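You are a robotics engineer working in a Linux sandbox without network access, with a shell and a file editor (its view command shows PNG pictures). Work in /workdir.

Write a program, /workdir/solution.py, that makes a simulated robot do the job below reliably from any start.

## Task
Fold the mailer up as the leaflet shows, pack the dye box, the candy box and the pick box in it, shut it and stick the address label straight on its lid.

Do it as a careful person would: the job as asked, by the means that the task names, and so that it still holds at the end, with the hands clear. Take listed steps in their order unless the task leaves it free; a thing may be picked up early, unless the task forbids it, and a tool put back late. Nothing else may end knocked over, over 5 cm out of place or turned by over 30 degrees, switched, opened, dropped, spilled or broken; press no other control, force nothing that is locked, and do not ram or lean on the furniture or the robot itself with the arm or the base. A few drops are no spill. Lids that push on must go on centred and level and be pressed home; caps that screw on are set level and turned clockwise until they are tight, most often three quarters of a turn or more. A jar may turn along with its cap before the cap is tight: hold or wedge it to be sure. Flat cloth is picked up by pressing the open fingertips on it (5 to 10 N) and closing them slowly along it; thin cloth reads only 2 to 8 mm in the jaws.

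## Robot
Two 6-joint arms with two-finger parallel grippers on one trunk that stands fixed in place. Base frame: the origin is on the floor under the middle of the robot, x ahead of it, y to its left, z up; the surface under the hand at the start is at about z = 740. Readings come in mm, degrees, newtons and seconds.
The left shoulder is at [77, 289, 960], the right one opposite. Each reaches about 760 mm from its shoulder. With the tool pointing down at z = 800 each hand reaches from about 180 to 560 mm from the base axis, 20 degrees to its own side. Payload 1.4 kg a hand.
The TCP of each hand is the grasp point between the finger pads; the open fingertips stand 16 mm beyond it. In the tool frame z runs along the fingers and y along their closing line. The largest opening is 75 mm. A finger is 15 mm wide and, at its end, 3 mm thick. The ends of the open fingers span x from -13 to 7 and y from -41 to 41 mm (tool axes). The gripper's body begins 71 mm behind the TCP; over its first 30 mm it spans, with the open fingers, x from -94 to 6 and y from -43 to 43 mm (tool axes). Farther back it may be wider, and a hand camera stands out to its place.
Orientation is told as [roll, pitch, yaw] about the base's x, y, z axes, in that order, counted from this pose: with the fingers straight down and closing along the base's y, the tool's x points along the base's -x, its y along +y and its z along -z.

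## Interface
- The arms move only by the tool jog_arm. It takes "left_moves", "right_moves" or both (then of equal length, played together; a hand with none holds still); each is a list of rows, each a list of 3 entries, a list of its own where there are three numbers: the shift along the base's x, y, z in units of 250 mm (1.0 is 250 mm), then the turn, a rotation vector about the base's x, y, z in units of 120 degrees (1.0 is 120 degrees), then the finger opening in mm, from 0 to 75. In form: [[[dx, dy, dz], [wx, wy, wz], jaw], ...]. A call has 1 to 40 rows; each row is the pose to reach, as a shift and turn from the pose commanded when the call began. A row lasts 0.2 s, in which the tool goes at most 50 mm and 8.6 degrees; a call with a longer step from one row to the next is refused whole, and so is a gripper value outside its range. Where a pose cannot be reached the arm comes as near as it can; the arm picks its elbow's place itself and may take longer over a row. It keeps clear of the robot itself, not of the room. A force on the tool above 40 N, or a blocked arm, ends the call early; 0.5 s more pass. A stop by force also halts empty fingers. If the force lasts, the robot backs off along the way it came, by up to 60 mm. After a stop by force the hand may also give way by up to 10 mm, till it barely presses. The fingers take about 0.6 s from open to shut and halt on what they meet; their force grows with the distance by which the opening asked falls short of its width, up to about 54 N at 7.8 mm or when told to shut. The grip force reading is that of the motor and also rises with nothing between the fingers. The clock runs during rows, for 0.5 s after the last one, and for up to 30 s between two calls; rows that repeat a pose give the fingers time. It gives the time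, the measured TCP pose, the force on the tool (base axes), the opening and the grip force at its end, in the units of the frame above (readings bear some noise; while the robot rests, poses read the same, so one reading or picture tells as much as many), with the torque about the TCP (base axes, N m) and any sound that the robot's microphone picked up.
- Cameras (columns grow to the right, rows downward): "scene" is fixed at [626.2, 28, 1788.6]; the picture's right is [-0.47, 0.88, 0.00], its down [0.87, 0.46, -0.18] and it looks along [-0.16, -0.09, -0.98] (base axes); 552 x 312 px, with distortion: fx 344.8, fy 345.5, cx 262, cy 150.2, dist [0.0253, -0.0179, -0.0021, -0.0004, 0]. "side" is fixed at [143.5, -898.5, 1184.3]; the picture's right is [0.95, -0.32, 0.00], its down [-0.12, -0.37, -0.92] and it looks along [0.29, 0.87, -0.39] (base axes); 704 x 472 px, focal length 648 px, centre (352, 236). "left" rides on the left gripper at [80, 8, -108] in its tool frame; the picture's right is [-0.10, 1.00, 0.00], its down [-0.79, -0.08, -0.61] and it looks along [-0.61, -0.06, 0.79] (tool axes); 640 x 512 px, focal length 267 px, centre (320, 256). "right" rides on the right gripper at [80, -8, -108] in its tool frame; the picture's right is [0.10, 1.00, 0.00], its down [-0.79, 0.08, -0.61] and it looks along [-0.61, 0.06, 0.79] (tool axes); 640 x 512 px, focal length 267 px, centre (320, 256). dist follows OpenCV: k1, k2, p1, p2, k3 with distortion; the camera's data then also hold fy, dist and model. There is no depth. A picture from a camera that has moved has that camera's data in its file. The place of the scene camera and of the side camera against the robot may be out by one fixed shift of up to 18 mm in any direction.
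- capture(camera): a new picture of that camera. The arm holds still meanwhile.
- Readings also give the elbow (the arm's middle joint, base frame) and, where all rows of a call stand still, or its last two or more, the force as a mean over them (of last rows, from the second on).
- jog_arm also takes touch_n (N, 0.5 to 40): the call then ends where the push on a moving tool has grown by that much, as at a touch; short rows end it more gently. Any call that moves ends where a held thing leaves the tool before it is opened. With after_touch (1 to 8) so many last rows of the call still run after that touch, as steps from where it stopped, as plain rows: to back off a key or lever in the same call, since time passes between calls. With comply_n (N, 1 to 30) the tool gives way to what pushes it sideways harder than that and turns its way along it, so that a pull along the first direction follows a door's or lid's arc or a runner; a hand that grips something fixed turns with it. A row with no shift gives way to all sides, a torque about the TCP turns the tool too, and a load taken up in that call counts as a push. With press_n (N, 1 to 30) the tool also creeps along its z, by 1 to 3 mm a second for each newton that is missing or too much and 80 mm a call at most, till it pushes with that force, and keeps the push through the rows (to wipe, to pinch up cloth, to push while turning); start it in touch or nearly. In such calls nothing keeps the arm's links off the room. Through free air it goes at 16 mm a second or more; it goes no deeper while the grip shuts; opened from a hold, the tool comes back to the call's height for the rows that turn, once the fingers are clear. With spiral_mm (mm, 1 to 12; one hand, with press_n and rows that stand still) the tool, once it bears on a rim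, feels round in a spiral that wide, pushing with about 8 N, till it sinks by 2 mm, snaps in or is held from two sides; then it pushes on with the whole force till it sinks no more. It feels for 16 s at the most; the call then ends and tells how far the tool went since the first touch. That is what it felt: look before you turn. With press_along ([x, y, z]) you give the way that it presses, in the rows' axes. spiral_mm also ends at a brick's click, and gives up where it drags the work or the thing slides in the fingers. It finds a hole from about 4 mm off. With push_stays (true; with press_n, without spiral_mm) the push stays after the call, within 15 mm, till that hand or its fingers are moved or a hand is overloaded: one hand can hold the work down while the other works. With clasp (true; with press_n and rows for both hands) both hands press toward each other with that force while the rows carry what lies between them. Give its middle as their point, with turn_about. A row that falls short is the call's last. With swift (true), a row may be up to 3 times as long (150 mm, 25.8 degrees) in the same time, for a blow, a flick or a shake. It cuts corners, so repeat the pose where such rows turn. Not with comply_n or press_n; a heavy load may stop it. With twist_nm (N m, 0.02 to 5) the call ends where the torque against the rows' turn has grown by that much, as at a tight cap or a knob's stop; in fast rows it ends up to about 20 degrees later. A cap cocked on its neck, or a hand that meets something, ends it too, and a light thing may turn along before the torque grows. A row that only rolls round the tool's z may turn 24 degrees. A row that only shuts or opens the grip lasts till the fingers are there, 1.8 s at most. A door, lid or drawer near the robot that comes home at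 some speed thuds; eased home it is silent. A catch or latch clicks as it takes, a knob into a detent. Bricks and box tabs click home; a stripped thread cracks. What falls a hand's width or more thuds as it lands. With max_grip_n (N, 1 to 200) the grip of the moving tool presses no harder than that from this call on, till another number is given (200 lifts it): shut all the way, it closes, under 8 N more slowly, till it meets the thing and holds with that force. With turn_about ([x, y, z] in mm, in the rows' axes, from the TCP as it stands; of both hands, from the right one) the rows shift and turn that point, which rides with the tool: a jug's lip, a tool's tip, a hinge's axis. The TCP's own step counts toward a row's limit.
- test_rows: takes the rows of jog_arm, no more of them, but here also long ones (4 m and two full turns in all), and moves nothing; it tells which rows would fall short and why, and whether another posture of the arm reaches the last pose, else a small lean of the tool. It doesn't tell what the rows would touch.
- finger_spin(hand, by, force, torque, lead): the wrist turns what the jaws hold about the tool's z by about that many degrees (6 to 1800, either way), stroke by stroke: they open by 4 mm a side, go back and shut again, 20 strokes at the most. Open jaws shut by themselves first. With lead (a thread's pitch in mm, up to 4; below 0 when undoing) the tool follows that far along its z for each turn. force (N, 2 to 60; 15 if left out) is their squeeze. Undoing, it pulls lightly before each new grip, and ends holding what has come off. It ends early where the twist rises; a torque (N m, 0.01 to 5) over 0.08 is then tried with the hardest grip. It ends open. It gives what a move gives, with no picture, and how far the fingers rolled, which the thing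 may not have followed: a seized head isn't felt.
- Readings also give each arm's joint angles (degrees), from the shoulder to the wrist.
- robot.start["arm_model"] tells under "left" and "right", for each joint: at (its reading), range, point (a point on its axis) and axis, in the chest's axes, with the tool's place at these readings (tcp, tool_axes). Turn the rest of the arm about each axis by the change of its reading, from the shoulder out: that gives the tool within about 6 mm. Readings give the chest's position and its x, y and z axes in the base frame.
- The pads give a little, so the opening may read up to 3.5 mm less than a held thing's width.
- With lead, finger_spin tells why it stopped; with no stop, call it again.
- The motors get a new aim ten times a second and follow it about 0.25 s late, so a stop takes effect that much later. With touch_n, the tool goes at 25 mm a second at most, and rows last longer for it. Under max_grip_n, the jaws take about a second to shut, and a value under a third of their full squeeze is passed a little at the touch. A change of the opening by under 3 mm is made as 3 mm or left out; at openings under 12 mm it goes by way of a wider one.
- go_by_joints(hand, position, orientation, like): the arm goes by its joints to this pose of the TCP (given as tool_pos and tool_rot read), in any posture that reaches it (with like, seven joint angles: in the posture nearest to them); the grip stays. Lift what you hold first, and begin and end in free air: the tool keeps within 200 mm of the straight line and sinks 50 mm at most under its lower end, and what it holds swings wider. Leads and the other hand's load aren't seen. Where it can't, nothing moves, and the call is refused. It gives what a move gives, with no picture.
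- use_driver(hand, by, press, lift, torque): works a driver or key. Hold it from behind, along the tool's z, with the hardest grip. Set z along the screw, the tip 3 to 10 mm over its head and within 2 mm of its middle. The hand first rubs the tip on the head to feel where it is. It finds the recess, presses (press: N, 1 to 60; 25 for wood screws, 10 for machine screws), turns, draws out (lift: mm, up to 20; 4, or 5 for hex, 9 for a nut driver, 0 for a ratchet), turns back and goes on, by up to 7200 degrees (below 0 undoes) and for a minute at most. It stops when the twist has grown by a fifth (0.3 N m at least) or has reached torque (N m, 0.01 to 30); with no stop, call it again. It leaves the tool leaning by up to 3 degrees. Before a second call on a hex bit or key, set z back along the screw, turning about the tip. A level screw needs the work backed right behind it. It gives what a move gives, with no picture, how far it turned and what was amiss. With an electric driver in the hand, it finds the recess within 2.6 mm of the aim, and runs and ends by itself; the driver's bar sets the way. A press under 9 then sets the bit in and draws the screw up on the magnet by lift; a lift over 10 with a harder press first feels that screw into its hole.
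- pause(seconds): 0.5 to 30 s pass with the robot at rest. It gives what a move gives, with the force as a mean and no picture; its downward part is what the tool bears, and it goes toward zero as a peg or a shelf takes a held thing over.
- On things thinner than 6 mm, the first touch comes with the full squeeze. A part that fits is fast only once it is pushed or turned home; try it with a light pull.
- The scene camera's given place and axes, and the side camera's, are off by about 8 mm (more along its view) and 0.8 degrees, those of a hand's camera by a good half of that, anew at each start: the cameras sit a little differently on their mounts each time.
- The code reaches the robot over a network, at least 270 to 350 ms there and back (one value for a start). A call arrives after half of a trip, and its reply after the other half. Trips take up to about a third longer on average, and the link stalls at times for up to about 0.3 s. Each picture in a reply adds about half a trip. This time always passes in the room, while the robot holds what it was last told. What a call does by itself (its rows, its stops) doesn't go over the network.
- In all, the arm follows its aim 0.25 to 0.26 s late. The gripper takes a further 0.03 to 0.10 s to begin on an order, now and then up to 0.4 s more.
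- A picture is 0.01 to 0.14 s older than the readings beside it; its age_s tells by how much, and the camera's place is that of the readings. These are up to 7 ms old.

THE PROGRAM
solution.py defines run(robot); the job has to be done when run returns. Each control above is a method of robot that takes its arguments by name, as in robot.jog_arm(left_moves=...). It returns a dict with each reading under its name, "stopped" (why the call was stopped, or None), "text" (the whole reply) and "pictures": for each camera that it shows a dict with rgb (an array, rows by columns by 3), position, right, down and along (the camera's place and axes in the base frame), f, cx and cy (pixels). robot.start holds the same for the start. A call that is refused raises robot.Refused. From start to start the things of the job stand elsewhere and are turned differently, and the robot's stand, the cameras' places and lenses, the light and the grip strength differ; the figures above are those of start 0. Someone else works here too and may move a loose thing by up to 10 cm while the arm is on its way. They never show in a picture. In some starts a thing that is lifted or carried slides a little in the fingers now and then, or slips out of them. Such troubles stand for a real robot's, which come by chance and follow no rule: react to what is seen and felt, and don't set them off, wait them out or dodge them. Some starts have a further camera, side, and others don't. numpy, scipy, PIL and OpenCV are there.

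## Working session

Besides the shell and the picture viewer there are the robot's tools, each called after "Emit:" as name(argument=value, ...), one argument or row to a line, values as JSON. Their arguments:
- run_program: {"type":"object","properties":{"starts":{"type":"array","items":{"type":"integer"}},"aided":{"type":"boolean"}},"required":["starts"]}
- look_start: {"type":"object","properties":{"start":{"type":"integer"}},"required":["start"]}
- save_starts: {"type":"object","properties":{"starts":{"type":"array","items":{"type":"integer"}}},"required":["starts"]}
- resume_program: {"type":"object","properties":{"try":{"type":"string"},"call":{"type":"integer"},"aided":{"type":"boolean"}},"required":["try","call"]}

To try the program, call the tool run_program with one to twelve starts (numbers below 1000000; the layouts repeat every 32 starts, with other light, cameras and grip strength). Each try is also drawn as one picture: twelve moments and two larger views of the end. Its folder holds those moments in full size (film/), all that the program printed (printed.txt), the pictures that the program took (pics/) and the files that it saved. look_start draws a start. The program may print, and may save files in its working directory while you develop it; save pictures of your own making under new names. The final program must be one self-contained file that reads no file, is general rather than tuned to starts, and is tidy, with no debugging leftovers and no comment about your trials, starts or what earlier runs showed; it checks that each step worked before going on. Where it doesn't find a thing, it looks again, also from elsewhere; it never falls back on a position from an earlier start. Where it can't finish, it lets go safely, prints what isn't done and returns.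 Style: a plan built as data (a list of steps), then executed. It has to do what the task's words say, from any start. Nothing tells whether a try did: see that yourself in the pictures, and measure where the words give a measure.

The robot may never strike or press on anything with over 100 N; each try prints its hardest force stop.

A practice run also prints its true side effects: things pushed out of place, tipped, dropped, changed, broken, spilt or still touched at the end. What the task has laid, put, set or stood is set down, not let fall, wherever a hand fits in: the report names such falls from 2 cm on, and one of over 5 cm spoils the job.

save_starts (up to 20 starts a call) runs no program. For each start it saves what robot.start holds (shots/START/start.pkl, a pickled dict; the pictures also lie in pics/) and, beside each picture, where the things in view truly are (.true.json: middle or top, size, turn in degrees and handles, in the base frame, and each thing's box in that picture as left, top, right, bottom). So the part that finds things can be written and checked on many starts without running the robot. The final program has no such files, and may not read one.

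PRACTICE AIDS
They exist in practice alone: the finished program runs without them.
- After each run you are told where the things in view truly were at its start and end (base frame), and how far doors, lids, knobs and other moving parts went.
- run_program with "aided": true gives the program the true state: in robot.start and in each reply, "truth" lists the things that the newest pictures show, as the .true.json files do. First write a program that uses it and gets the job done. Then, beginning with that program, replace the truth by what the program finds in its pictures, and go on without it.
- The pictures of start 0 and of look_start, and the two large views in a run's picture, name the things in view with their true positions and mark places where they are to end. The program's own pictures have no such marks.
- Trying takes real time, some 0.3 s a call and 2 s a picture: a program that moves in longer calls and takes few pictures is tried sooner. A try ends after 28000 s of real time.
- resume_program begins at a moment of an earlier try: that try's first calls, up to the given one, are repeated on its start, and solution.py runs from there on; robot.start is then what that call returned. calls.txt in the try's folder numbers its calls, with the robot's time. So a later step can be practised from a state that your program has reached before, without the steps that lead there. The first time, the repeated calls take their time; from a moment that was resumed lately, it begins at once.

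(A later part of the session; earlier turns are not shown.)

```bash
cd /workdir; cat src/c_mailer.py src/e_rig.py src/f_survey.py src/g_place.py
```

```text
# ---------------------------------------------------------------- the mailer

HALF = 1.4      # half the card's thickness; the hinges lie this high


def mirrored(outline):
    return [(-u, v) for u, v in outline[::-1]]


def both_halves(outline):
    return outline + mirrored(outline)


class Panel:
    """A piece of the blank, as it lies flat: its hinge, its outline and points along that outline."""

    def __init__(self, parent, hinge, axis, outline):
        self.parent, self.hinge, self.axis = parent, vec(*hinge, HALF), vec(*axis, 0)
        self.outline = vec(*[(u, v, HALF) for u, v in outline])
        points, tangents = [], []
        for start, end in zip(self.outline, np.roll(self.outline, -1, axis=0)):
            length = np.linalg.norm(end - start)
            count = max(1, int(length / 5))
            points += [start + (end - start) * (i + 0.5) / count for i in range(count)]
            tangents += [(end - start) / length] * count
        self.points, self.tangents = np.array(points), np.array(tangents)

    def contains(self, points):
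        (u0, v0, _), (u1, v1, _) = self.outline.T, np.roll(self.outline, -1, axis=0).T
        u, v = points[:, :1], points[:, 1:2]
        return (((v0 > v) != (v1 > v)) & (u < u0 + (u1 - u0) * (v - v0) / (v1 - v0 + 1e-9))).sum(axis=1) % 2 == 1


def cut_blank():
    ear = [(100, 61.5), (149.5, 61.5), (153.5, 65.5), (153.5, 110.5), (129, 124), (100, 126.5)]
    wing = [(92.5, 131.5), (104.6, 133.6), (114.7, 138.6), (124.8, 146.1), (134.9, 156.2), (152.8, 180.8),
            (152.8, 214.5), (92.5, 236.3)]
    panels = {
        "base": Panel(None, (0, 0), (1, 0), both_halves([(103.3, -59), (103.3, 59)])),
        "front wall": Panel("base", (0, -59), (-1, 0),
                            both_halves([(3, -118.6), (7.3, -121.2), (10.3, -128.5), (100, -128.5), (100, -59)])),
        "back wall": Panel("base", (0, 59), (1, 0), both_halves([(100, 59), (100, 129.2)])),
        "lid": Panel("back wall", (0, 129.2), (1, 0), both_halves([(92.5, 129.2), (92.5, 243.6)])),
        "tuck flap": Panel("lid", (0, 243.6), (1, 0),
                           both_halves([(88.7, 243.6), (88.7, 287), (86, 296), (79, 303.5), (70, 306.6)])),
    }
    for side, sign in (("right", 1), ("left", -1)):
        for name, parent, hinge, outline in (
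                ("outer wall", "base", 103.3, [(103.3, -59.2), (173.3, -59.2), (173.3, 59.2), (103.3, 59.2)]),
                ("wall top", side + " outer wall", 173.3, [(173.3, -56), (180.1, -55.7), (180.1, 55.7), (173.3, 56)]),
                ("inner wall", side + " wall top", 180.1, [(180.1, -55.7), (247.3, -53), (247.3, 53), (180.1, 55.7)]),
                ("back ear", "back wall", 100, ear),
                ("front ear", "front wall", 100, [(u, -v) for u, v in ear[::-1]]),
                ("lid wing", "lid", 92.5, wing)):
            outline = outline if sign > 0 else mirrored(outline)
            panels[f"{side} {name}"] = Panel(parent, (sign * hinge, 0), (0, -sign), outline)
    return panels


PANELS = cut_blank()


class Mailer(Frame):
    """The mailer: the place of its base's middle and the angle of each crease (0 flat, 90 folded)."""

    def __init__(self, x=0.0, y=0.0, yaw=-90.0):
        super().__init__(x, y, yaw)
        self.angles = dict.fromkeys(PANELS, 0.0)

    def changed(self, place=None, **angles):
        other = Mailer(*(place if place is not None else (self.x, self.y, self.yaw)))
        other.angles = {**self.angles, **angles}
        return other

    def poses(self):
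        """Turn and shift of each panel, from the flat blank to the base frame."""
        poses = {"base": (self.axes, self.origin)}
        for name, panel in PANELS.items():
            if panel.parent:
                turn, shift = poses[panel.parent]
                folded = turn @ rotation(panel.axis * self.angles[name])
                poses[name] = folded, shift + (turn - folded) @ panel.hinge
        return poses

    def polygons(self):
        return [PANELS[name].outline @ turn.T + shift for name, (turn, shift) in self.poses().items()]

    def surface(self):
        """Points on the edges and the faces of the panels."""
        return dense([(polygon - polygon.mean(axis=0)) * size + polygon.mean(axis=0) for polygon in self.polygons() for size in (1, 0.4)], 40)

    def first_hit(self, eye, points):
        """Where the rays from the eye first meet card: 1 is at the points, infinite is nowhere."""
        first = np.full(len(points), np.inf)
        for name, (turn, shift) in self.poses().items():
            start, rays = (eye - shift) @ turn, (points - eye) @ turn
            share = (HALF - start[2]) / (rays[:, 2] + 1e-9)
            hit = (share > 0) & (share < first) & PANELS[name].contains(start + share[:, None] * rays)
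            first[hit] = share[hit]
        return first

    def rim(self, eye, names):
        """Points on the panels' outlines, on the face that the eye sees, and the way out across the line of sight.

        Returns each point's panel, its place on the flat blank, its place in the room and that way.
        """
        poses, parts = self.poses(), []
        for name in names:
            panel, (turn, shift) = PANELS[name], poses[name]
            face = np.sign((eye - shift) @ turn[:, 2] - HALF)
            flat = panel.points + (0, 0, HALF * face)
            placed = flat @ turn.T + shift
            out = np.cross(panel.tangents @ turn.T, eye - placed) * face
            parts.append((np.full(len(flat), name), flat, placed, out / np.linalg.norm(out, axis=1, keepdims=True)))
        return [np.concatenate(column) for column in zip(*parts)]


def with_children(names):
    """The panels that move with these creases."""
    found = []
    for name, panel in PANELS.items():
        if name in names or panel.parent in found:
            found.append(name)
    return found


# ---------------------------------------------------------------- the robot and its cameras

REST = Spot((340, 0, 200))                  # in HOME
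HOME = Frame(330, 0)
CAMERA = vec(0, -80, 124)                   # from the fingertips of an unturned hand
SIGHT = vec(0, 0.24, -0.97)                 # through the middle of what the gripper leaves open


def arm_solids(hand):
    """The hand and its arm as convex sets of points."""
    position, axes, joints = hand.true_pose()
    ball = np.vstack([np.eye(3), -np.eye(3), corners((-1, 1), (-1, 1), (-1, 1)) / math.sqrt(3)])
    links = [np.vstack([joints[i] + ball * radius, joints[i + 1] + ball * radius]) for i, radius in ((1, 65), (2, 55), (3, 50))]
    return [part @ axes.T + position for part in gripper_parts(hand.opening)], links


def find_fingertips(views):
    """The pixels of the two open fingertips: the dark wedges that stay the same in all of a hand's pictures."""
    brightest = np.max([view.rgb[190:270, 200:440, 0] for view in views], axis=0).astype(np.float32)
    fine = cv2.resize(brightest, None, fx=4, fy=4, interpolation=cv2.INTER_CUBIC)
    dark = fine < (np.percentile(fine, 3) + np.median(fine[:40])) / 2
    tips = []
    for first in (0, 480):
        blobs, _ = ndimage.label(dark[:, first:first + 480])
        rows, columns = np.nonzero(blobs == np.bincount(blobs[-1], minlength=2)[1:].argmax() + 1)
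        if len(rows) < 2000 or rows.min() == 0:
            return None
        tips.append((first + columns[rows < rows.min() + 6].mean(), rows.min()))
    return (vec(*tips) - 1.5) / 4 + (200, 190)


def looking_at(target, turn, distance):
    """The spot from which the hand's camera has the target in plain view."""
    return Spot(vec(*target) - turn @ (SIGHT * distance + CAMERA), turn)


class Rig:
    """The robot: its two hands, its latest readings and its cameras."""

    def __init__(self, robot, mailer):
        self.robot, self.last, self.mailer, self.clutter = robot, robot.start, mailer, np.zeros((0, 3))
        self.left, self.right = self.hands = Hand(self, "left", mailer), Hand(self, "right", mailer)

    def obstacles(self, hand):
        """Points on what a hand may run into: the mailer, the other hand, what stands on the table and the robot's foot."""
        gripper, links = arm_solids(hand.other)
        return np.vstack([self.mailer.surface(), *gripper, dense(gripper[-3:], 40), links[-1], self.clutter, FOOT])

    def call(self, control, **arguments):
        try:
            reply = getattr(self.robot, control)(**arguments)
        except self.robot.Refused as refusal:
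            raise Trouble(f"{control} was refused: {refusal}") from refusal
        self.last = reply if "left_tool_pos" in reply else self.last
        return reply

    def shoot(self, hand=None):
        """A picture from a hand's camera or the scene camera, with the robot itself left out."""
        name = hand.name if hand else "scene"
        view = View(self.call("capture", camera=name)["pictures"][name])
        if hand:
            view.side, view.wood, view.angles, view.given = hand.side, hand.wood, hand.angles(), copy.copy(view)
            view.position, view.axes = hand.calibration.camera_pose(view)
        for each in self.hands:
            gripper, links = arm_solids(each)
            if each is hand:
                view.hide(gripper[:-1], 14)
            else:
                view.hide(gripper + links, 10)
        return view

    def calibrate(self, views, blank):
        """Finds how the arms truly stand, and the blank's place, from the hands' pictures of the flat blank."""
        shots = {1: [], -1: []}
        for view in views:
            fitted, information, count = align(view, blank)
            if count > 90:
                covariance = 1.6 * np.linalg.inv(information + 1e-4 * np.eye(6)) + np.diag([0.6] * 3 + [0.08] * 3) ** 2
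                shots[view.side].append((view, fitted, np.linalg.cholesky(np.linalg.inv(covariance)).T))
        if min(map(len, shots.values())) < 4:
            raise Trouble("the hands' cameras do not see enough of the blank")
        tips = {side: find_fingertips([view for view in views if view.side == side]) for side in shots}

        def misfit(values):
            errors, turn = [], rz(values[38])
            for side, own in zip(shots, values[:36].reshape(2, 18)):
                arm = Calibration(side, Calibration.USUAL + own * Calibration.SPREAD)
                if tips[side] is not None:
                    errors.append((arm.fingertip_pixels(shots[side][0][0]) - tips[side]).ravel() / 0.6)
                for view, fitted, weight in shots[side]:
                    position, axes = arm.camera_pose(view)
                    position = blank.origin + turn.T @ (position - blank.origin - vec(*values[36:38], 0))
                    errors.append(weight @ np.r_[position - fitted.position, rotation_vector(turn.T @ axes @ fitted.axes.T)])
            return np.concatenate(errors)

        values, prior = np.zeros(39), np.diag([1.0] * 36 + [0.0] * 3)
        for scale in (100, 6, 2, 2):
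            errors = misfit(values)
            slopes = np.array([(misfit(values + step) - errors) / 0.01 for step in np.eye(39) * 0.01]).T
            weighted = slopes.T / np.sqrt(1 + (errors / scale) ** 2)
            values -= np.linalg.solve(weighted @ slopes + prior, weighted @ errors + prior @ values)
        for hand, own in zip(self.hands, values[:36].reshape(2, 18)):
            hand.calibration = Calibration(hand.side, Calibration.USUAL + own * Calibration.SPREAD)
            for view in views:
                if view.side == hand.side:
                    view.position, view.axes = hand.calibration.camera_pose(view)
        blank.put(Frame(blank.x + values[36], blank.y + values[37], blank.yaw + values[38]))


# ---------------------------------------------------------------- the job's state, and looking

TOUR = ((-30, 10, 15, 310), (0, 0, 30, 290), (0, 0, 0, 240), (0, 30, 0, 290), (45, 15, 5, 350), (60, 0, 25, 300),
        (90, 0, 0, 240), (90, 45, 0, 290), (125, 22, 12, 320))      # yaw, lean out, lean back, distance
OVERVIEWS = (((300, 240, 0), 28), ((330, -20, 0), 0))               # target in HOME, lean back
ABOVE = Spot((60, 30, 150), rx(8))
OVER_FRONT = Spot((140, 5, 170), ry(20) @ rz(90))
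BEFORE = Spot((60, -110, 170), rx(30))
BESIDE = Spot((175, 10, 255), ry(52) @ rz(90))
ASIDE = Spot((205, 10, 245), ry(42) @ rz(90))
INTO = Spot((10, -58, 150), ry(10) @ rz(90))


def facing(hand, place):
    """A frame at a place whose v axis points away from the hand's shoulder."""
    return Frame(place.x, place.y, math.degrees(math.atan2(place.y - 300 * hand.side, place.x - 60)) - 90)


class Job:
    """The robot and all that it knows of the table."""

    def __init__(self, robot):
        self.mailer = Mailer()
        self.rig = Rig(robot, self.mailer)
        self.boxes, self.packed, self.label, self.table = {}, [], None, None
        self.folded = None      # the folded mailer, at the place where it is to be packed
        self.keeper = None      # the hand that keeps the back wall up

    def picture(self, hand, spot, frame=None):
        """A picture from a spot, or from a safer one near it."""
        obstacles = self.rig.obstacles(hand)
        with hand.working_in(frame or self.mailer):
            shift = min(corners((0, 30, 60), (0, -30, 30, 60), (0, -20, 30)),
                        key=lambda shift: hand.risk(hand.pose(spot.shifted(*shift)), spot.jaw, obstacles) + np.abs(shift).sum() / 2)
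            with suppress(OutOfReach):
                hand.travel(spot.shifted(*shift), rest=2)
        return self.rig.shoot(hand)

    def picture_of(self, hand, place, height, distance):
        """A picture of something on the table, from as steeply above as the hand gets."""
        frame = Frame(place.x, place.y, np.clip(facing(hand, place).yaw, -130, -50))
        spot = max((looking_at((0, 0, height), rx(back), distance).opened(75) for back in (-10, 0, 12, 24, 36, 48)),
                   key=lambda spot: min(hand.leeway([spot], frame), 12) + spot.turn[2, 2])
        return self.picture(hand, spot, frame)

    def look(self, hand, spot, spans=None, frame=None):
        """Finds the mailer's place anew, and the angles of the creases in spans (least and most for each)."""
        views = []
        for shift, back, least in (((0, 0, 0), 0, 0.6), ((20, -50, 45), 10, 0.45), ((50, 10, 90), 0, 0.33)):
            views.append(self.picture(hand, replace(spot.shifted(*shift), turn=rx(back) @ spot.turn), frame))
            if self.recognise(views, spans, least) or len(views) > 1 and self.recognise(views[-1:], spans, 0.65):
                return
        raise Trouble("the mailer is not to be found")

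    def recognise(self, views, spans, least):
        """Takes the mailer as the pictures show it, if they show at least this share of its outline. Tells whether they do."""
        seen, share = locate(views, self.mailer, spans or {})
        if share < 0.4:
            seen, share = max((seen, share), locate(views, self.mailer, spans or {}, far=True), key=lambda result: result[1])
        if share > least:
            self.mailer.put(seen)
            self.mailer.angles = seen.angles
        return share > least

    def angle(self, crease):
        return self.mailer.angles[crease]


def rest(hand, jaw=None):
    """Takes the hand up and out to its own side."""
    with hand.working_in(HOME), suppress(OutOfReach):
        spot = REST.opened(hand.jaw if jaw is None else jaw)
        if np.linalg.norm(hand.spot().tip - spot.tip) > 15 or spot.jaw != hand.jaw:
            hand.travel(spot)


def survey(job):
    """Finds the blank, calibrates the arms on it from all round, and finds the other things."""
    rig, views = job.rig, []
    for hand in rig.hands:
        rest(hand, 75)
        views += [job.picture(hand, looking_at(target, rx(back), 370).opened(75), HOME) for target, back in OVERVIEWS]
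        rest(hand)
    middle = find_blank(views + [rig.shoot()])[0].to_base((0, 50, 0))
    centre = Frame(np.clip(middle[0], 370, 470), np.clip(middle[1], -120, 60))
    for hand in rig.hands:
        spots = [looking_at((50, 0, 0), rx(back) @ ry(out) @ rz(yaw), distance).opened(75) for yaw, out, back, distance in TOUR]
        views += [job.picture(hand, spot, centre) for spot in spots if hand.leeway([spot], centre) > 1]
        rest(hand)
    blank, score = find_blank(views)
    if score < 0.5:
        raise Trouble("the blank is not to be found")
    rig.calibrate(views, blank)
    job.mailer.put(blank)
    for hand in rig.hands:
        own = [view for view in views if view.side == hand.side]
        hand.wood = wood_colour(own, blank)
        for view in own:
            view.wood = hand.wood
    chart = Chart((TRUNK - 20, 850), (blank.y - 480, blank.y + 480))
    for place in (Frame(550, 0), Frame(300, 0), None):
        job.boxes, job.label = {name: find_box(views, name, chart) for name in BOXES}, find_label(views, chart)
        if job.label and all(job.boxes.values()):
            break
        if not place:
            raise Trouble("the boxes and the label are not all to be found")
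        for hand in rig.hands:
            views += [job.picture_of(hand, Frame(place.x, blank.y + y * hand.side), 0, 300) for y in (200, 350)]
            rest(hand)
    job.table = Table(views, blank, job.boxes, job.label)
    rig.clutter = job.table.clutter()


# ---------------------------------------------------------------- choosing places

LOCAL = Frame(0, 0, 0)
SLAB = vec(174, TABLE + 120)    # the arms keep off the robot's foot up to this edge: x and z


def clearance(beside, above):
    """The least distance from a block, of points that are so far beside it and above it; negative within it."""
    return (np.hypot(np.maximum(beside, 0), np.maximum(above, 0)) + np.minimum(np.maximum(beside, above), 0)).min()


class Demand:
    """What some work asks of a place: that the hands reach its spots, and room for them and for what they work on."""

    def __init__(self, job, spots, body, foot, avoid=None, obstacles=None):
        self.table, self.body, self.obstacles = job.table, body, obstacles
        self.avoid = avoid or job.table.clear_of([box_outline(*box) for box in job.boxes.items()])
        self.poses = [(hand.side, *hand.pose(spot, LOCAL)) for hand, spot in spots]
        hands = np.vstack([np.vstack(gripper_parts(spot.jaw)) @ axes.T + position - LOCAL.origin
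                           for (_, spot), (_, position, axes) in zip(spots, self.poses)])
        self.hands = hands[hands[:, 2] < max(150, hands[:, 2].min() + 1)]
        self.low = np.vstack([points[points[:, 2] < BOX_HEIGHT + 20] for points in (body, hands)])
        self.foot = np.vstack([foot, *(hand.mirror @ spot.tip for hand, spot in spots if spot.tip[2] < 6)])

    def margins(self, place):
        """How much there is to spare, in degrees of the joints' ranges or in units of 4 mm."""
        axes, shift, table = place.axes, vec(place.x, place.y, 0), self.table
        reach = min(leeway(side, axes @ position + shift, axes @ turn) for side, position, turn in self.poses)
        body, hands, low, foot = map(place.to_base, (self.body, self.hands, self.low, self.foot))
        lengths = (clearance(table.room(hands), self.hands[:, 2] - CLUTTER), table.room(body).min() + 8,
                   clearance(self.avoid(low), self.low[:, 2] - BOX_HEIGHT) + 8, table.inset(foot).min() + 8,
                   table.inset(body).min() + 110, clearance(*(hands[:, ::2] - SLAB).T))
        if self.obstacles is not None:
            lengths += (min(gap(self.obstacles, side, axes @ position + shift, axes @ turn, 70) for side, position, turn in self.poses),)
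        return np.r_[reach, vec(*lengths) / 4]

    def allows(self, place):
        """Whether the hands get to their spots at all."""
        reach, things, _, _, _, _, slab, *card = self.margins(place)
        return min(reach - 2, things + 5, slab, *card) > 0

    def cost(self, place):
        margins = self.margins(place)
        return float((np.maximum(0, 8 - margins) ** 2 + 40 * np.maximum(0, 2 - margins)).sum())


def mailer_demand(job, spots, mailer=None, avoid=None):
    body = dense((mailer or job.mailer).changed((0, 0, 0)).polygons()) - LOCAL.origin
    return Demand(job, spots, body[body[:, 2] < CLUTTER + 10], rectangle(200, 90, shift=14), avoid)


def best_station(job, demand, near):
    """The best place for the mailer, facing the robot and not needlessly far from a given one."""
    def score(values):
        place = Frame(*values)
        return -demand.cost(place) - (place.distance(near) / 60) ** 2 - ((place.yaw + 90) / 8) ** 2

    grid = corners(job.table.front + np.arange(50, 300, 25), range(-150, 151, 30), range(-126, -53, 12))
    return Frame(*climb(score, max(grid, key=score), (12, 15, 6))[0])


def blend(keys, step=15):
    """Places along a way through these (x, y, yaw), about so many mm or a third as many degrees apart."""
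    legs = [np.linspace(a, b, 2 + int(np.abs((b - a) * (1, 1, 3)).max() / step))[1:] for a, b in zip(keys, keys[1:])]
    return np.vstack(legs)


def route(job, goal):
    """A way for the flat blank to a place, turning about its middle where there is most room."""
    middle, mailer = vec(0, 63, 0), job.mailer
    outline = (dense([panel.outline for panel in PANELS.values()], 25) - middle) @ (1, 1j, 0)
    start, end = mailer.to_base(middle)[:2], goal.to_base(middle)[:2]
    short = wrap(goal.yaw - mailer.yaw)

    def cost(way):
        points = (way[:, :2] @ (1, 1j))[:, None] + np.exp(1j * np.radians(way[:, 2:])) * outline
        points = np.dstack([points.real, points.imag])
        tight = np.maximum(0, 25 - job.table.room(points).min(axis=1))
        overhang = np.maximum(0, -20 - job.table.inset(points).min(axis=1))
        return tight.max() ** 2 + (tight ** 2).sum() / 20 + overhang.max() ** 2 / 100 + 3 * len(way)

    vias = [(start + end) / 2, *(end + corners(range(-120, 41, 20), range(-150, 151, 30)))]
    ways = [blend([vec(*start, mailer.yaw), vec(*via, mailer.yaw + share * turn),
                   vec(*via, mailer.yaw + (1 - share) * turn), vec(*end, mailer.yaw + turn)])
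            for turn in (short, short - math.copysign(360, short)) if abs(turn) < 230 for via in vias for share in (0, 0.25, 0.5)]
    return [Frame(*(way[:2] - (rz(way[2]) @ middle)[:2]), wrap(way[2])) for way in min(ways, key=cost)]


def carry(job, hand, spot, way):
    """Takes the mailer along a way by the hold that the hand has on it."""
    if way:
        goals = [hand.command(spot.shifted(z=3), place) for place in [job.mailer] + way]
        job.mailer.put(way[-1])
        hand.follow(goals + [hand.command(spot)], speed=80, spin=25, rest=1)


def straight_way(start, goal):
    return [Frame(*values) for values in blend([vec(start.x, start.y, start.yaw), vec(goal.x, goal.y, goal.yaw)], 30)]


def way_to_station(job, spots):
    """The way to a better place for the work at these spots; empty if the present one will do."""
    demand = mailer_demand(job, spots)
    goal = best_station(job, demand, job.mailer)
    return [] if demand.cost(job.mailer) < demand.cost(goal) + 6 else straight_way(job.mailer, goal)
```

```bash
cd /workdir; cat src/h_fold.py; sed -n 1,200p src/i_fold.py
```

```text
# ---------------------------------------------------------------- folding: poses

@dataclass
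class Leaf:
    """A panel that lies flat, as a hand takes it."""
    crease: str
    hinge: tuple
    out: tuple          # from the hinge to the free edge
    length: float
    turn: np.ndarray    # the hand's, with a finger on each side of the panel
    gap: float          # how far behind the hinge the one finger stands
    squeeze: float
    press: float
    shove: float = 3.6  # the arm's push toward the hinge

    def folded(self, angle):
        return rotation(np.cross((*self.out, 0), (0, 0, 1)) * angle)

    def astride(self, angle, jaw, behind, height=2.8, press=0, grip=None, shoving=True):
        """One finger on the card behind the hinge, and the hand turned up about it by an angle."""
        out = vec(*self.out, 0)
        push = -out * self.shove * shoving * press / self.press - (0, 0, press)
        finger = -int(np.sign(out @ self.turn[:, 0]))
        return Spot(vec(*self.hinge, height) - out * behind, self.folded(angle) @ self.turn, jaw, push, finger, grip).raised()

    def pinched(self, angle, radius, jaw=0):
        """The fingers on both faces of the panel as it stands at an angle."""
        tip = vec(*self.hinge, HALF) + self.folded(angle) @ (*self.out, 0) * radius
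        return Spot(tip, self.folded(angle - 90) @ self.turn, jaw)

    def strokes(self):
        return [self.astride(angle, 75, self.gap) for angle in (0, 44)]


def back_ear(hand, sign=1, flip=0, lean=25):
    name = hand.name if sign > 0 else hand.other.name
    return Leaf(f"{name} back ear", (100 * sign, 92), (sign, 0), 53.5, rx(lean) @ rz(flip), 9, 5.5, 18)


def inner_wall(hand):
    return Leaf(f"{hand.name} inner wall", (180.1, 0), (1, 0), 67.2, rx(10), 4.5, 7, 18)


def front_wall(u=50, lean=10):
    return Leaf("front wall", (u, -59), (0, -1), 69.5, ry(lean) @ rz(90), 2, 11, 14, 9)


BACK_WALL, TIPPED_UP = (0, 28, 56, 84), 64       # the back wall comes up in three stages
ON_BASE = Spot((70, 0, 2), ry(12), 20).pressing(12)
ON_SIDE = Spot((150, 10, 2), ry(10), 20).pressing(10)
ON_FLAT_FRONT = Spot((30, -76, 2), rx(15) @ ry(22) @ rz(90)).raised().pressing(18)
ON_WALL = Spot((100, -18, 48), rx(29))
ON_FRONT = Spot((68, -59.5, 45), ry(30) @ rz(90))


def ear_push(angle, radius=40, force=0):
    """Shut fingers against the outer face of a back ear."""
    normal = polar(angle + 90)
    u, z = vec(100, HALF + 2) + radius * polar(angle) - 3 * normal
    return Spot((u, 92, z), rx(20) @ ry(np.interp(angle, (60, 150), (25, 8))), push=(force * normal[0], 0, force * normal[1]))


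def front_ear_hold(angle, jaw=0, yaw=None):
    """The fingers from above on a front ear, once the front wall stands."""
    turn = rx(4) @ rz((angle if yaw is None else yaw) - 90)
    return Spot(vec(100, -59, HALF) + rx(4) @ (*(34 * polar(angle)), 42), turn, jaw)


def back_ear_hold(wall, lean, ear=90, jaw=0):
    """The fingers on a standing back ear, with the back wall at an angle and the hand leaning back from it by another."""
    tip = vec(0, 59, HALF) + rx(wall) @ (100 + 37 * polar(ear)[0], 26, 37 * polar(ear)[1])
    return Spot(tip, rx(wall) @ ry(90 - ear) @ rx(lean), jaw).backed(-8)


def tipped_up(angle, ear=90, jaw=0):
    """The same hold, with the blank tipped up about the front wall's hinge."""
    hold, hinge = back_ear_hold(-angle / 6, 4, ear, jaw), vec(0, -59, HALF)
    return replace(hold, tip=hinge + rx(angle) @ (hold.tip - hinge), turn=rx(angle) @ hold.turn)


def at_side(u, z, lean, jaw, back, push=(0, 0, 0)):
    """The inner fingertip at a side wall; the farther the hand leans back, the farther it reaches along the wall."""
    return Spot((u, np.interp(back, (27, 50), (-20, 30)), z), rx(back) @ ry(lean), jaw, push, -1)


def on_roll(outer, inner, radius, lean, jaw, force, back):
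    """The inner finger against the inner wall, with the outer wall at one angle and the inner one folded on by another."""
    normal = polar(outer + inner - 90)
    top = vec(103.3, HALF) + 70 * polar(outer) + 6.8 * polar(outer + max(inner / 4, min(90, inner - 42)))
    u, z = top + radius * polar(outer + inner) + HALF * normal
    return at_side(u, z, lean, jaw, back, (-force * normal[0], 0, -force * normal[1]))


def on_rolled(jaw, height=31, force=0):
    """The fingers astride a rolled wall, with the palm over its top."""
    return Spot((min(99.5, 106 - jaw / 2), 28, height), rx(50), jaw).pressing(force)


ROLL_START = [at_side(265, 80, 30, 0, 10), at_side(270, 28, 42, 0, 10), at_side(265, 10, 42, 0, 10)]
ROLL_UP = [at_side(225, 10, 42, 0, 10), at_side(200, 13, 42, 0, 10), on_roll(24, 28, 15, 42, 0, 0, 14),
           on_roll(55, 26, 15, 42, 30, 3, 22), on_roll(86, 26, 15, 42, 60, 5, 27)]
ROLL_IN = [at_side(87, 90, 40, 56, 27, (-6, 0, -2)), at_side(72, 83, 36, 50, 27, (-3, 0, -3)),
           on_roll(90, 95, 34, 30, 48, 5, 34), on_roll(90, 120, 38, 16, 48, 5, 44), on_roll(90, 145, 42, 4, 42, 4, 50)]


def rolled(hand):
    """The creases' angles once the side wall at this hand is home."""
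    own = {"outer wall": 90, "wall top": 85, "inner wall": 95, "back ear": 90, "front ear": 90}
    return {"front wall": 90, "back wall": 90, **{f"{hand.name} {part}": angle for part, angle in own.items()}}


def done_by(hand, spots, hold=None):
    return [(hand, spot) for spot in spots] + ([(hand.other, hold)] if hold else [])


def side_work(job):
    hand = job.rig.right
    spots = back_ear(hand, lean=30).strokes() + inner_wall(hand).strokes() + [ear_push(35, 62), ear_push(158), ON_BASE]
    return done_by(hand, spots) + done_by(hand.other, spots)


def tipping_work(hand):
    return done_by(hand, [tipped_up(0), tipped_up(TIPPED_UP)], ON_FLAT_FRONT)


def front_stroke_work(hand):
    return done_by(hand, [front_wall().astride(angle, 75, 6) for angle in (0, 40)], ON_SIDE)


def front_wall_work(hand):
    return done_by(hand, [front_wall(20, 35).pinched(angle, 34) for angle in (66, 100, 148)])


def raising_work(job):
    hands = (job.rig.left, job.rig.right, job.rig.left)
    return [(hand, back_ear_hold(wall, 37 - last)) for hand, first, last in zip(hands, BACK_WALL, BACK_WALL[1:]) for wall in (first, last)]


def ear_work(job):
    """The front ears, the back wall and the right wall are all done at one place."""
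    spots = [front_ear_hold(angle) for angle in (14, 90, 158)] + [ON_SIDE]
    return done_by(job.rig.left, spots) + done_by(job.rig.right, spots) + raising_work(job) + roll_work(job.rig.right)


def roll_work(hand):
    return done_by(hand, ROLL_START + ROLL_UP[1:] + ROLL_IN[::2] + [on_rolled(10, 26)], ON_WALL if hand.side > 0 else None)


# ---------------------------------------------------------------- folding: skills

def stroke(hand, leaf, angle, top, tilt):
    """Creases a panel upward: one finger holds the card down behind the hinge, the other turns the free edge up."""
    flat, span = angle < 6, leaf.length * polar(angle)[0]
    behind = leaf.gap if flat else min(9, 75 - span)
    wide, tilt, grip = min(75, span + behind + 7), tilt if flat else 1.5, leaf.length - 15 if flat else 0
    astride = leaf.astride(-tilt, wide, behind if flat else wide - span - 7, 9)
    hand.travel(astride.shifted(z=70))
    hand.go(astride.shifted(z=12))
    miss = np.clip(hand.miss(astride)[:2], -4, 4)

    def landed(jaw, height, grip=None, shoving=False):
        spot = leaf.astride(-tilt, jaw, behind, height, leaf.press, grip, shoving).shifted(*miss)
        return spot.centred() if flat else spot

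    if not flat:
        hand.go(landed(wide, 9).pressing(0), speed=30, rest=1)
    height = 1.8 + hand.settle(landed(wide, 1.8))
    hand.go(landed(span + behind, height, grip, not flat), rest=8, max_grip_n=leaf.squeeze * (1.6 if angle > 22 else 1))
    caught = angle > 22 or hand.opening > span - 8
    if caught:
        hand.go(*[leaf.astride(turned, hand.opening, behind, height, leaf.press, grip, turned > 0 or not flat)
                  for turned in np.r_[np.linspace(-tilt, 5, 8), 12:top:7, top]], spin=25, rest=1)
    if not caught or flat or not 1 < hand.opening < 0.6 * leaf.length:
        turned, jaw = top if caught else -tilt, hand.opening
        eased = leaf.astride(turned, jaw, behind, height + 1, 0, grip)
        hand.go(eased, eased, leaf.astride(turned, min(75, jaw + 12), behind, height + 2), rest=2, max_grip_n=leaf.squeeze)
        hand.go(leaf.astride(0.6 * turned, 75, behind, 35), leaf.astride(0, 75, behind, 90), max_grip_n=200)
        return
    hand.go(leaf.astride(0, 3, HALF, height + 1, 8, 0), rest=4, max_grip_n=200)
    hand.go(*[leaf.astride(turned, 3, HALF, height + 1 + turned / 30, 0.6 * leaf.press, 0) for turned in np.linspace(0, 25, 9)],
            spin=20, rest=3)
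    hand.go(*[leaf.astride(turned, 3, HALF, height + 2, 2, 0) for turned in np.linspace(25, -10, 5)])
    hand.go(leaf.astride(-10, 24, 10, height + 5), rest=3)
    hand.go(leaf.astride(-5, 24, -5, height + 90))


def look_at_leaf(job, hand, leaf):
    """Measures a panel's crease from above and in front, however the mailer is turned."""
    target = job.mailer.to_base(hand.mirror @ vec(*leaf.hinge, 0))
    spot = OVER_FRONT.shifted(-50, 64) if leaf.crease == "front wall" else ABOVE.shifted(-100, -92)
    job.look(hand, spot, {leaf.crease: (-2, 100)}, Frame(*target[:2]))
    return job.angle(leaf.crease)


def raise_leaf(job, hand, leaf, goal, top=44):
    """Strokes a panel up till it stays at an angle."""
    for tilt in (2.2, 3.4, 1.2, 4.6, 2.8, 0.4, 5.4, 1.8, 4.0, 2.4):
        if look_at_leaf(job, hand, leaf) >= goal:
            return
        try:
            stroke(hand, leaf, job.angle(leaf.crease), top, tilt)
        except Trouble as trouble:
            print(f"While stroking the {leaf.crease}: {trouble}")
            hand.grip(75, max_grip_n=200)
            hand.go(leaf.astride(0, 75, 0, 10), leaf.astride(0, 75, 0, 90), speed=80)
    raise Trouble(f"the {leaf.crease} does not come up")


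def take_leaf(job, hand, leaf, radius, angle):
    """Pinches a panel that stands up, with the fingers at an angle near its own."""
    around = leaf.pinched(angle, radius, 40 if angle > 55 else 30)
    hand.travel(around.backed(55), rest=1)
    hand.go(around, speed=80, rest=1)
    try:
        hand.pinch(leaf.pinched(angle, radius))
    except Trouble:
        hand.leave(30)
        raise


def best_handle(job, way):
    """The hand and the back ear by which the blank gets farthest along a way, and how far that is."""
    def progress(choice):
        hand, leaf = choice
        angle = job.angle(leaf.crease)
        hold = leaf.pinched(max(angle, 50), 30)
        start = hand.leeway([hold, hold.backed(55)] + (leaf.strokes() if angle < 42 else []))
        leeways = np.array([start] + [hand.leeway([hold], place) for place in way])
        count = int(np.argmax(np.append(leeways, -1) < 4)) - 1
        return count * (1 if angle < 42 else 2) + min(leeways[:count + 1].min(initial=60), 15) / 20, count

    choices = [(hand, back_ear(hand, sign, flip, lean)) for hand in job.rig.hands
               for sign in (1, -1) for lean in (25, -25, 12, -12, 0, 32, -32) for flip in (0, 180)]
    best = max(choices, key=progress)
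    return *best, progress(best)[1]


def bring_blank(job, spots, slack=6):
    """Slides the blank, by a back ear, to a place for the work at these spots."""
    demand = mailer_demand(job, spots)
    goal = best_station(job, demand, job.mailer)
    for _ in range(8):
        if demand.cost(job.mailer) < demand.cost(goal) + slack or job.mailer.distance(goal) + 3 * abs(wrap(goal.yaw - job.mailer.yaw)) < 16:
            return
        way = route(job, goal)
        hand, leaf, count = best_handle(job, way)
        if count < 1:
            raise Trouble("no ear of the blank is within reach")
        rest(hand.other)
        if look_at_leaf(job, hand, leaf) < 42:
            raise_leaf(job, hand, leaf, 45)
            continue
        angle = job.angle(leaf.crease) + 3
        take_leaf(job, hand, leaf, 30, angle)
        carry(job, hand, leaf.pinched(angle, 30), way[:count])
        hand.leave(22, 60)
        look_at_leaf(job, hand, leaf)
        slack = max(slack, 25)
    raise Trouble("the blank does not come to its place")


@contextmanager
def held_down(hand, spot):
    """The hand presses the card on the table meanwhile."""
    hand.travel(spot.pressing(0).shifted(z=90))
    hand.go(spot.pressing(0).shifted(z=14), rest=1)
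    hand.settle(spot)
    yield
    hand.go(spot.pressing(0).shifted(z=90))
    rest(hand)


def lay_out(job):
    """Clears the boxes out of the way and brings the blank to where both hands can work on it."""
    work = side_work(job) + tipping_work(job.rig.right) + front_stroke_work(job.rig.right)
    park_boxes(job, plan_places(job, work))
    bring_blank(job, work)


def fold_back_ear(job, hand):
    leaf = back_ear(hand)
    if hand.leeway(leaf.strokes()) < 8:
        leaf = back_ear(hand, lean=31)
    rest(hand.other)
    raise_leaf(job, hand, leaf, 44)
    if job.angle(leaf.crease) > 82:
        return
    with held_down(hand.other, ON_BASE):
        for _ in range(3):
            if look_at_leaf(job, hand, leaf) > 82:
                break
            hand.travel(ear_push(35, 62).shifted(z=70))
            hand.go(ear_push(35, 62))
            hand.go(*[ear_push(angle, force=max(0, angle - 70) / 13) for angle in np.linspace(50, 158, 9)], speed=50, rest=8)
            hand.go(*[ear_push(angle) for angle in (130, 100, 75)], ear_push(65, 70), ear_push(70, 120), speed=90)
    if look_at_leaf(job, hand, leaf) < 78:
        raise Trouble(f"the {leaf.crease} does not stay up")


def crease_inner_wall(job, hand):
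    """Lifts the inner wall's edge a little, so that a finger gets under it later."""
    rest(hand.other)
    raise_leaf(job, hand, inner_wall(hand), 14)


def take_back_ear(hand, hold):
    """Pinches a standing back ear at a spot."""
    around = hold.opened(30)
    hand.travel(around.backed(80))
    hand.go(around.backed(40))
    hand.go(around, speed=80, rest=1)
    hand.pinch(hold)


def crease_front_wall(job):
    """One hand presses the front wall on the table while the other tips the rest of the blank up by a back ear."""
    hand = min(job.rig.hands, key=lambda each: mailer_demand(job, tipping_work(each)).cost(job.mailer))
    crease = f"{hand.name} back ear"
    rest(hand.other)
    job.look(hand, ABOVE.shifted(20), {crease: (65, 105)})
    ear = job.angle(crease)
    take_back_ear(hand, tipped_up(0, ear))
    with held_down(hand.other, ON_FLAT_FRONT):
        hand.go(*[tipped_up(angle, ear) for angle in np.linspace(0, TIPPED_UP, 14)], speed=60, spin=25, rest=12)
        hand.go(*[tipped_up(angle, ear) for angle in np.linspace(TIPPED_UP, 30, 7)], speed=80)
    hand.go(*[tipped_up(angle, ear) for angle in np.linspace(30, 0, 7)], speed=80, rest=1)
    hand.leave()
    if look_at_leaf(job, hand, front_wall()) < 10:
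        raise Trouble("the front wall stays flat")


def fold_front_wall(job):
    """Strokes the front wall up, then bends it well beyond upright so that it stays standing."""
    def cost(hand):
        demand = mailer_demand(job, front_wall_work(hand))
        return demand.cost(best_station(job, demand, job.mailer)) + mailer_demand(job, front_stroke_work(hand)).cost(job.mailer)

    hand = min(job.rig.hands[::-1], key=cost)
    rest(hand.other)
    if job.angle("front wall") < 48:
        if min(each.leeway([spot]) for each, spot in front_stroke_work(hand)) < 0:
            bring_blank(job, front_stroke_work(hand))
            rest(hand.other)
        look_at_leaf(job, hand, front_wall())
        rest(hand)
        with held_down(hand.other, ON_SIDE):
```

```bash
cd /workdir; sed -n 200,400p src/i_fold.py; cat src/z_plan.py
```

```text
        with held_down(hand.other, ON_SIDE):
            raise_leaf(job, hand, front_wall(), 48, top=40)
    leaf = front_wall(20, 35)
    for _ in range(3):
        angle = look_at_leaf(job, hand, leaf)
        if angle > 80:
            return
        angle = max(angle, min(angle + 9, 80))
        take_leaf(job, hand, leaf, 34, angle)
        carry(job, hand, leaf.pinched(angle, 34), way_to_station(job, front_wall_work(hand)))
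        hand.swing([leaf.pinched(turned, 34) for turned in np.linspace(angle, 148, 9)], 14, rest=6, push_stays=True)
        job.rig.call("pause", seconds=30)
        hand.swing([leaf.pinched(turned, 34) for turned in np.linspace(148, 85, 6)], 8)
        job.mailer.angles[leaf.crease] = 85
        hand.nudge((0, 0, 12), speed=50, rest=1)
        hand.anchor()
        carry(job, hand, leaf.pinched(85, 34), way_to_station(job, ear_work(job)))
        hand.leave()
    raise Trouble("the front wall does not stay up")


def fold_front_ear(job, hand):
    crease = f"{hand.name} front ear"
    spans = {"front wall": (70, 100), crease: (-35, 110)}
    rest(hand)
    with held_down(hand.other, ON_SIDE):
        for _ in range(4):
            job.look(hand, OVER_FRONT, spans)
            angle = job.angle(crease)
            if angle > 80:
                return
            start = max(angle, 14)
            around = front_ear_hold(angle, 56, start)
            hand.go(around.shifted(z=80), around, rest=1)
            hand.go(front_ear_hold(start, 10), speed=20)
            hand.pinch(front_ear_hold(start))
            hand.go(*[front_ear_hold(turned) for turned in np.linspace(start, 158, 12)], rest=10)
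            hand.go(*[front_ear_hold(turned) for turned in np.linspace(158, 87, 6)])
            hand.grip(24)
            hand.go(front_ear_hold(87, 24).shifted(z=80))
            job.mailer.angles[crease] = 87
    raise Trouble(f"the {crease} does not stay folded")


def raise_back_wall(job, hand, goal):
    """Takes the back wall over from the other hand and swings it up to an angle by an ear. The hand then keeps it up."""
    crease, lean = f"{hand.name} back ear", 37 - goal
    if job.keeper is not hand:
        if not job.keeper:
            rest(hand.other)
        job.look(hand, BEFORE, {"back wall": (job.angle("back wall") - 20, job.angle("back wall") + 10)})
        first, ear = job.angle("back wall"), np.clip(job.angle(crease), 84, 92)
        take_back_ear(hand, back_ear_hold(first, lean, ear))
        keeper, job.keeper = job.keeper, hand
        if keeper:
            keeper.leave(distance=70)
            rest(keeper)
        hand.swing([back_ear_hold(wall, lean, np.interp(wall - first, (0, 20), (ear, 90))) for wall in np.linspace(first, goal, 7)],
                   8 if goal < 40 else 12, rest=5, push_stays=True)
        job.mailer.angles.update({"back wall": goal, crease: 90})


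def set_back_wall_upright(job):
    """Sees that the back wall stands, and swings it on by as much as the ear has given way in the fingers."""
    hand, hinge = job.keeper, vec(0, 59, HALF)
    for _ in range(4):
        job.look(hand.other, BEFORE, {"back wall": (50, 100)})
        if job.angle("back wall") > 80:
            return
        hold, turns = hand.spot(), map(rx, np.linspace(0, 86 - job.angle("back wall"), 5))
        hand.swing([replace(hold, tip=hinge + turn @ (hold.tip - hinge), turn=turn @ hold.turn) for turn in turns], 14, rest=5, push_stays=True)
    raise Trouble("the back wall does not come up")


def roll(hand):
    """Rolls a side wall over the two ears, pushing near its top so that both creases there break."""
    hand.travel(ROLL_START[0])
    hand.go(ROLL_START[1])
    hand.go(ROLL_START[2], speed=60, rest=2)
    hand.go(*ROLL_UP, speed=60, rest=1)
    hand.go(*ROLL_IN, speed=35, rest=1)


def press_home(hand):
    """The fingers squeeze a rolled wall's tabs to their slots and ease off; then the palm presses the wall down."""
    heard = hand.go(on_rolled(30, 34), on_rolled(20), speed=25, rest=1)
    for ease in (7, 11, 5, 15, 7):
        heard += hand.go(replace(on_rolled(9), grip=0), speed=25, rest=4, max_grip_n=200)
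        if hand.opening < 6:
            raise Trouble("the wall has not come along")
        if hand.opening < 10:
            heard += hand.grip(0, 3, max_grip_n=ease)
            height = 29
            while heard.count("click") < 2 and hand.force < 27 and height > 12:
                heard += hand.go(replace(on_rolled(9, height, 10), grip=0), speed=15, rest=2)
                height -= min(3, (33 - hand.force) / 6)
        if heard.count("click") > (ease == 7):
            hand.grip(20, max_grip_n=200)
            hand.go(on_rolled(20), on_rolled(20, 95), speed=80)
            return
        heard += hand.go(on_rolled(hand.opening + 5), speed=30, rest=1, max_grip_n=200)
    raise Trouble("its tabs do not click")


def roll_wall(job, hand, hold):
    """Rolls a side wall, again if need be, while the other hand keeps its hold on the mailer."""
    outer, top, inner = (f"{hand.name} {part}" for part in ("outer wall", "wall top", "inner wall"))
    for _ in range(4):
        hold()
        job.look(hand, BEFORE.shifted(70), {outer: (0, 95), top: (0, 90), inner: (0, 100)} if job.angle(inner) > 45 or job.angle(outer) > 5 else {})
        try:
            roll(hand)
            press_home(hand)
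            job.mailer.angles.update(rolled(hand))
            return
        except Trouble as trouble:
            print(f"While rolling the {hand.name} wall: {trouble}")
        hand.leave(40, 85)
        job.mailer.angles.update({outer: 50, top: 35, inner: 70})
    raise Trouble(f"the {hand.name} wall does not click home")


def take_wall(hand, spot, back):
    """Takes hold of a standing wall from above."""
    hand.travel(spot.opened(34).backed(back))
    hand.go(spot.opened(34).backed(42), rest=1)
    hand.go(spot.opened(34), speed=80, rest=1)
    hand.pinch(spot)
    hand.go(spot.pressing(8), rest=1)


def release_wall(hand):
    hand.grip(30)
    hand.nudge(-60 * hand.aim[1][:, 2], speed=100)
    rest(hand)


def fold_right_wall(job):
    left, right = job.rig.hands
    roll_wall(job, right, lambda: left.grip(0, rest=6, press_n=12, press_along=DOWN, push_stays=True))
    job.keeper = None


def fold_left_wall(job):
    left, right = job.rig.hands
    job.look(right, BEFORE)
    take_wall(right, ON_WALL, 85)
    if left.opening < 10:
        left.grip(20)
        left.anchor()
        left.nudge((0, 0, 70), speed=60)
    rest(left)
    carry(job, right, ON_WALL, way_to_station(job, roll_work(left)))
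    roll_wall(job, left, lambda: right.go(ON_WALL.pressing(8), rest=1))
    rest(left)
    carry(job, right, ON_WALL, straight_way(job.mailer, job.folded))
    release_wall(right)


def bring_mailer(job):
    """Slides the folded mailer back to its place for packing and shutting, if it has strayed. Tells whether it had."""
    mailer, goal = job.mailer, job.folded
    if mailer.distance(goal) < 30 and mailer.x > goal.x - 14 and abs(wrap(mailer.yaw - goal.yaw)) < 9:
        return False
    hand = max(job.rig.hands, key=lambda each: min(each.leeway([ON_WALL], place) for place in (mailer, goal)))
    rest(hand.other)
    take_wall(hand, ON_WALL, 85)
    carry(job, hand, ON_WALL, straight_way(mailer, goal))
    release_wall(hand)
    return True


# ---------------------------------------------------------------- the plan

PLAN = [
    ("look round", survey, ()),
    ("lay the blank out", lay_out, ()),
    ("fold the right back ear", fold_back_ear, ("right",)),
    ("crease the right inner wall", crease_inner_wall, ("right",)),
    ("fold the left back ear", fold_back_ear, ("left",)),
    ("crease the left inner wall", crease_inner_wall, ("left",)),
    ("crease the front wall", crease_front_wall, ()),
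    ("fold the front wall", fold_front_wall, ()),
    ("fold the right front ear", fold_front_ear, ("right",)),
    ("fold the left front ear", fold_front_ear, ("left",)),
    ("lift the back wall", raise_back_wall, ("left", BACK_WALL[1])),
    ("raise the back wall", raise_back_wall, ("right", BACK_WALL[2])),
    ("stand the back wall up", raise_back_wall, ("left", BACK_WALL[3])),
    ("set the back wall upright", set_back_wall_upright, ()),
    ("roll the right wall", fold_right_wall, ()),
    ("roll the left wall", fold_left_wall, ()),
    ("pack the pick box", pack_box, ("pick box",)),
    ("pack the candy box", pack_box, ("candy box",)),
    ("pack the dye box", pack_box, ("dye box",)),
    ("fold the right wing", fold_wing, ("right",)),
    ("fold the left wing", fold_wing, ("left",)),
    ("fold the tuck flap", fold_flap, ()),
    ("shut the lid", shut_lid, ()),
    ("take the label", take_label, ()),
    ("stick the label on", stick_label, ()),
    ("press the label down", press_label, ()),
]


def let_go(job):
    """Opens the fingers a little and takes the hands up, clear of the work, but for one that keeps the back wall up."""
    for hand in job.rig.hands:
        for _ in range(0 if hand is job.keeper else 3):
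            try:
                hand.nudge((0, 0, 4), speed=20, max_grip_n=200)
                hand.leave(min(75, hand.opening + 28), np.clip(180 - hand.spot().tip[2], 1, 70))
                rest(hand)
                break
            except Trouble as trouble:
                print(f"While letting go: {trouble}")


def perform(job, title, action, arguments, attempts=3):
    """Does one step of the plan, and begins it anew if it goes wrong. Tells whether it is done."""
    for _ in range(attempts):
        try:
            action(job, *[getattr(job.rig, str(argument), argument) for argument in arguments])
            return True
        except Trouble as trouble:
            print(f"Could not {title}: {trouble}")
            let_go(job)
    return False


def run(robot):
    job = Job(robot)
    for index, step in enumerate(PLAN):
        if not perform(job, *step):
            job.keeper = None
            let_go(job)
            print("Not done:", ", ".join(title for title, _, _ in PLAN[index:]))
            return
```

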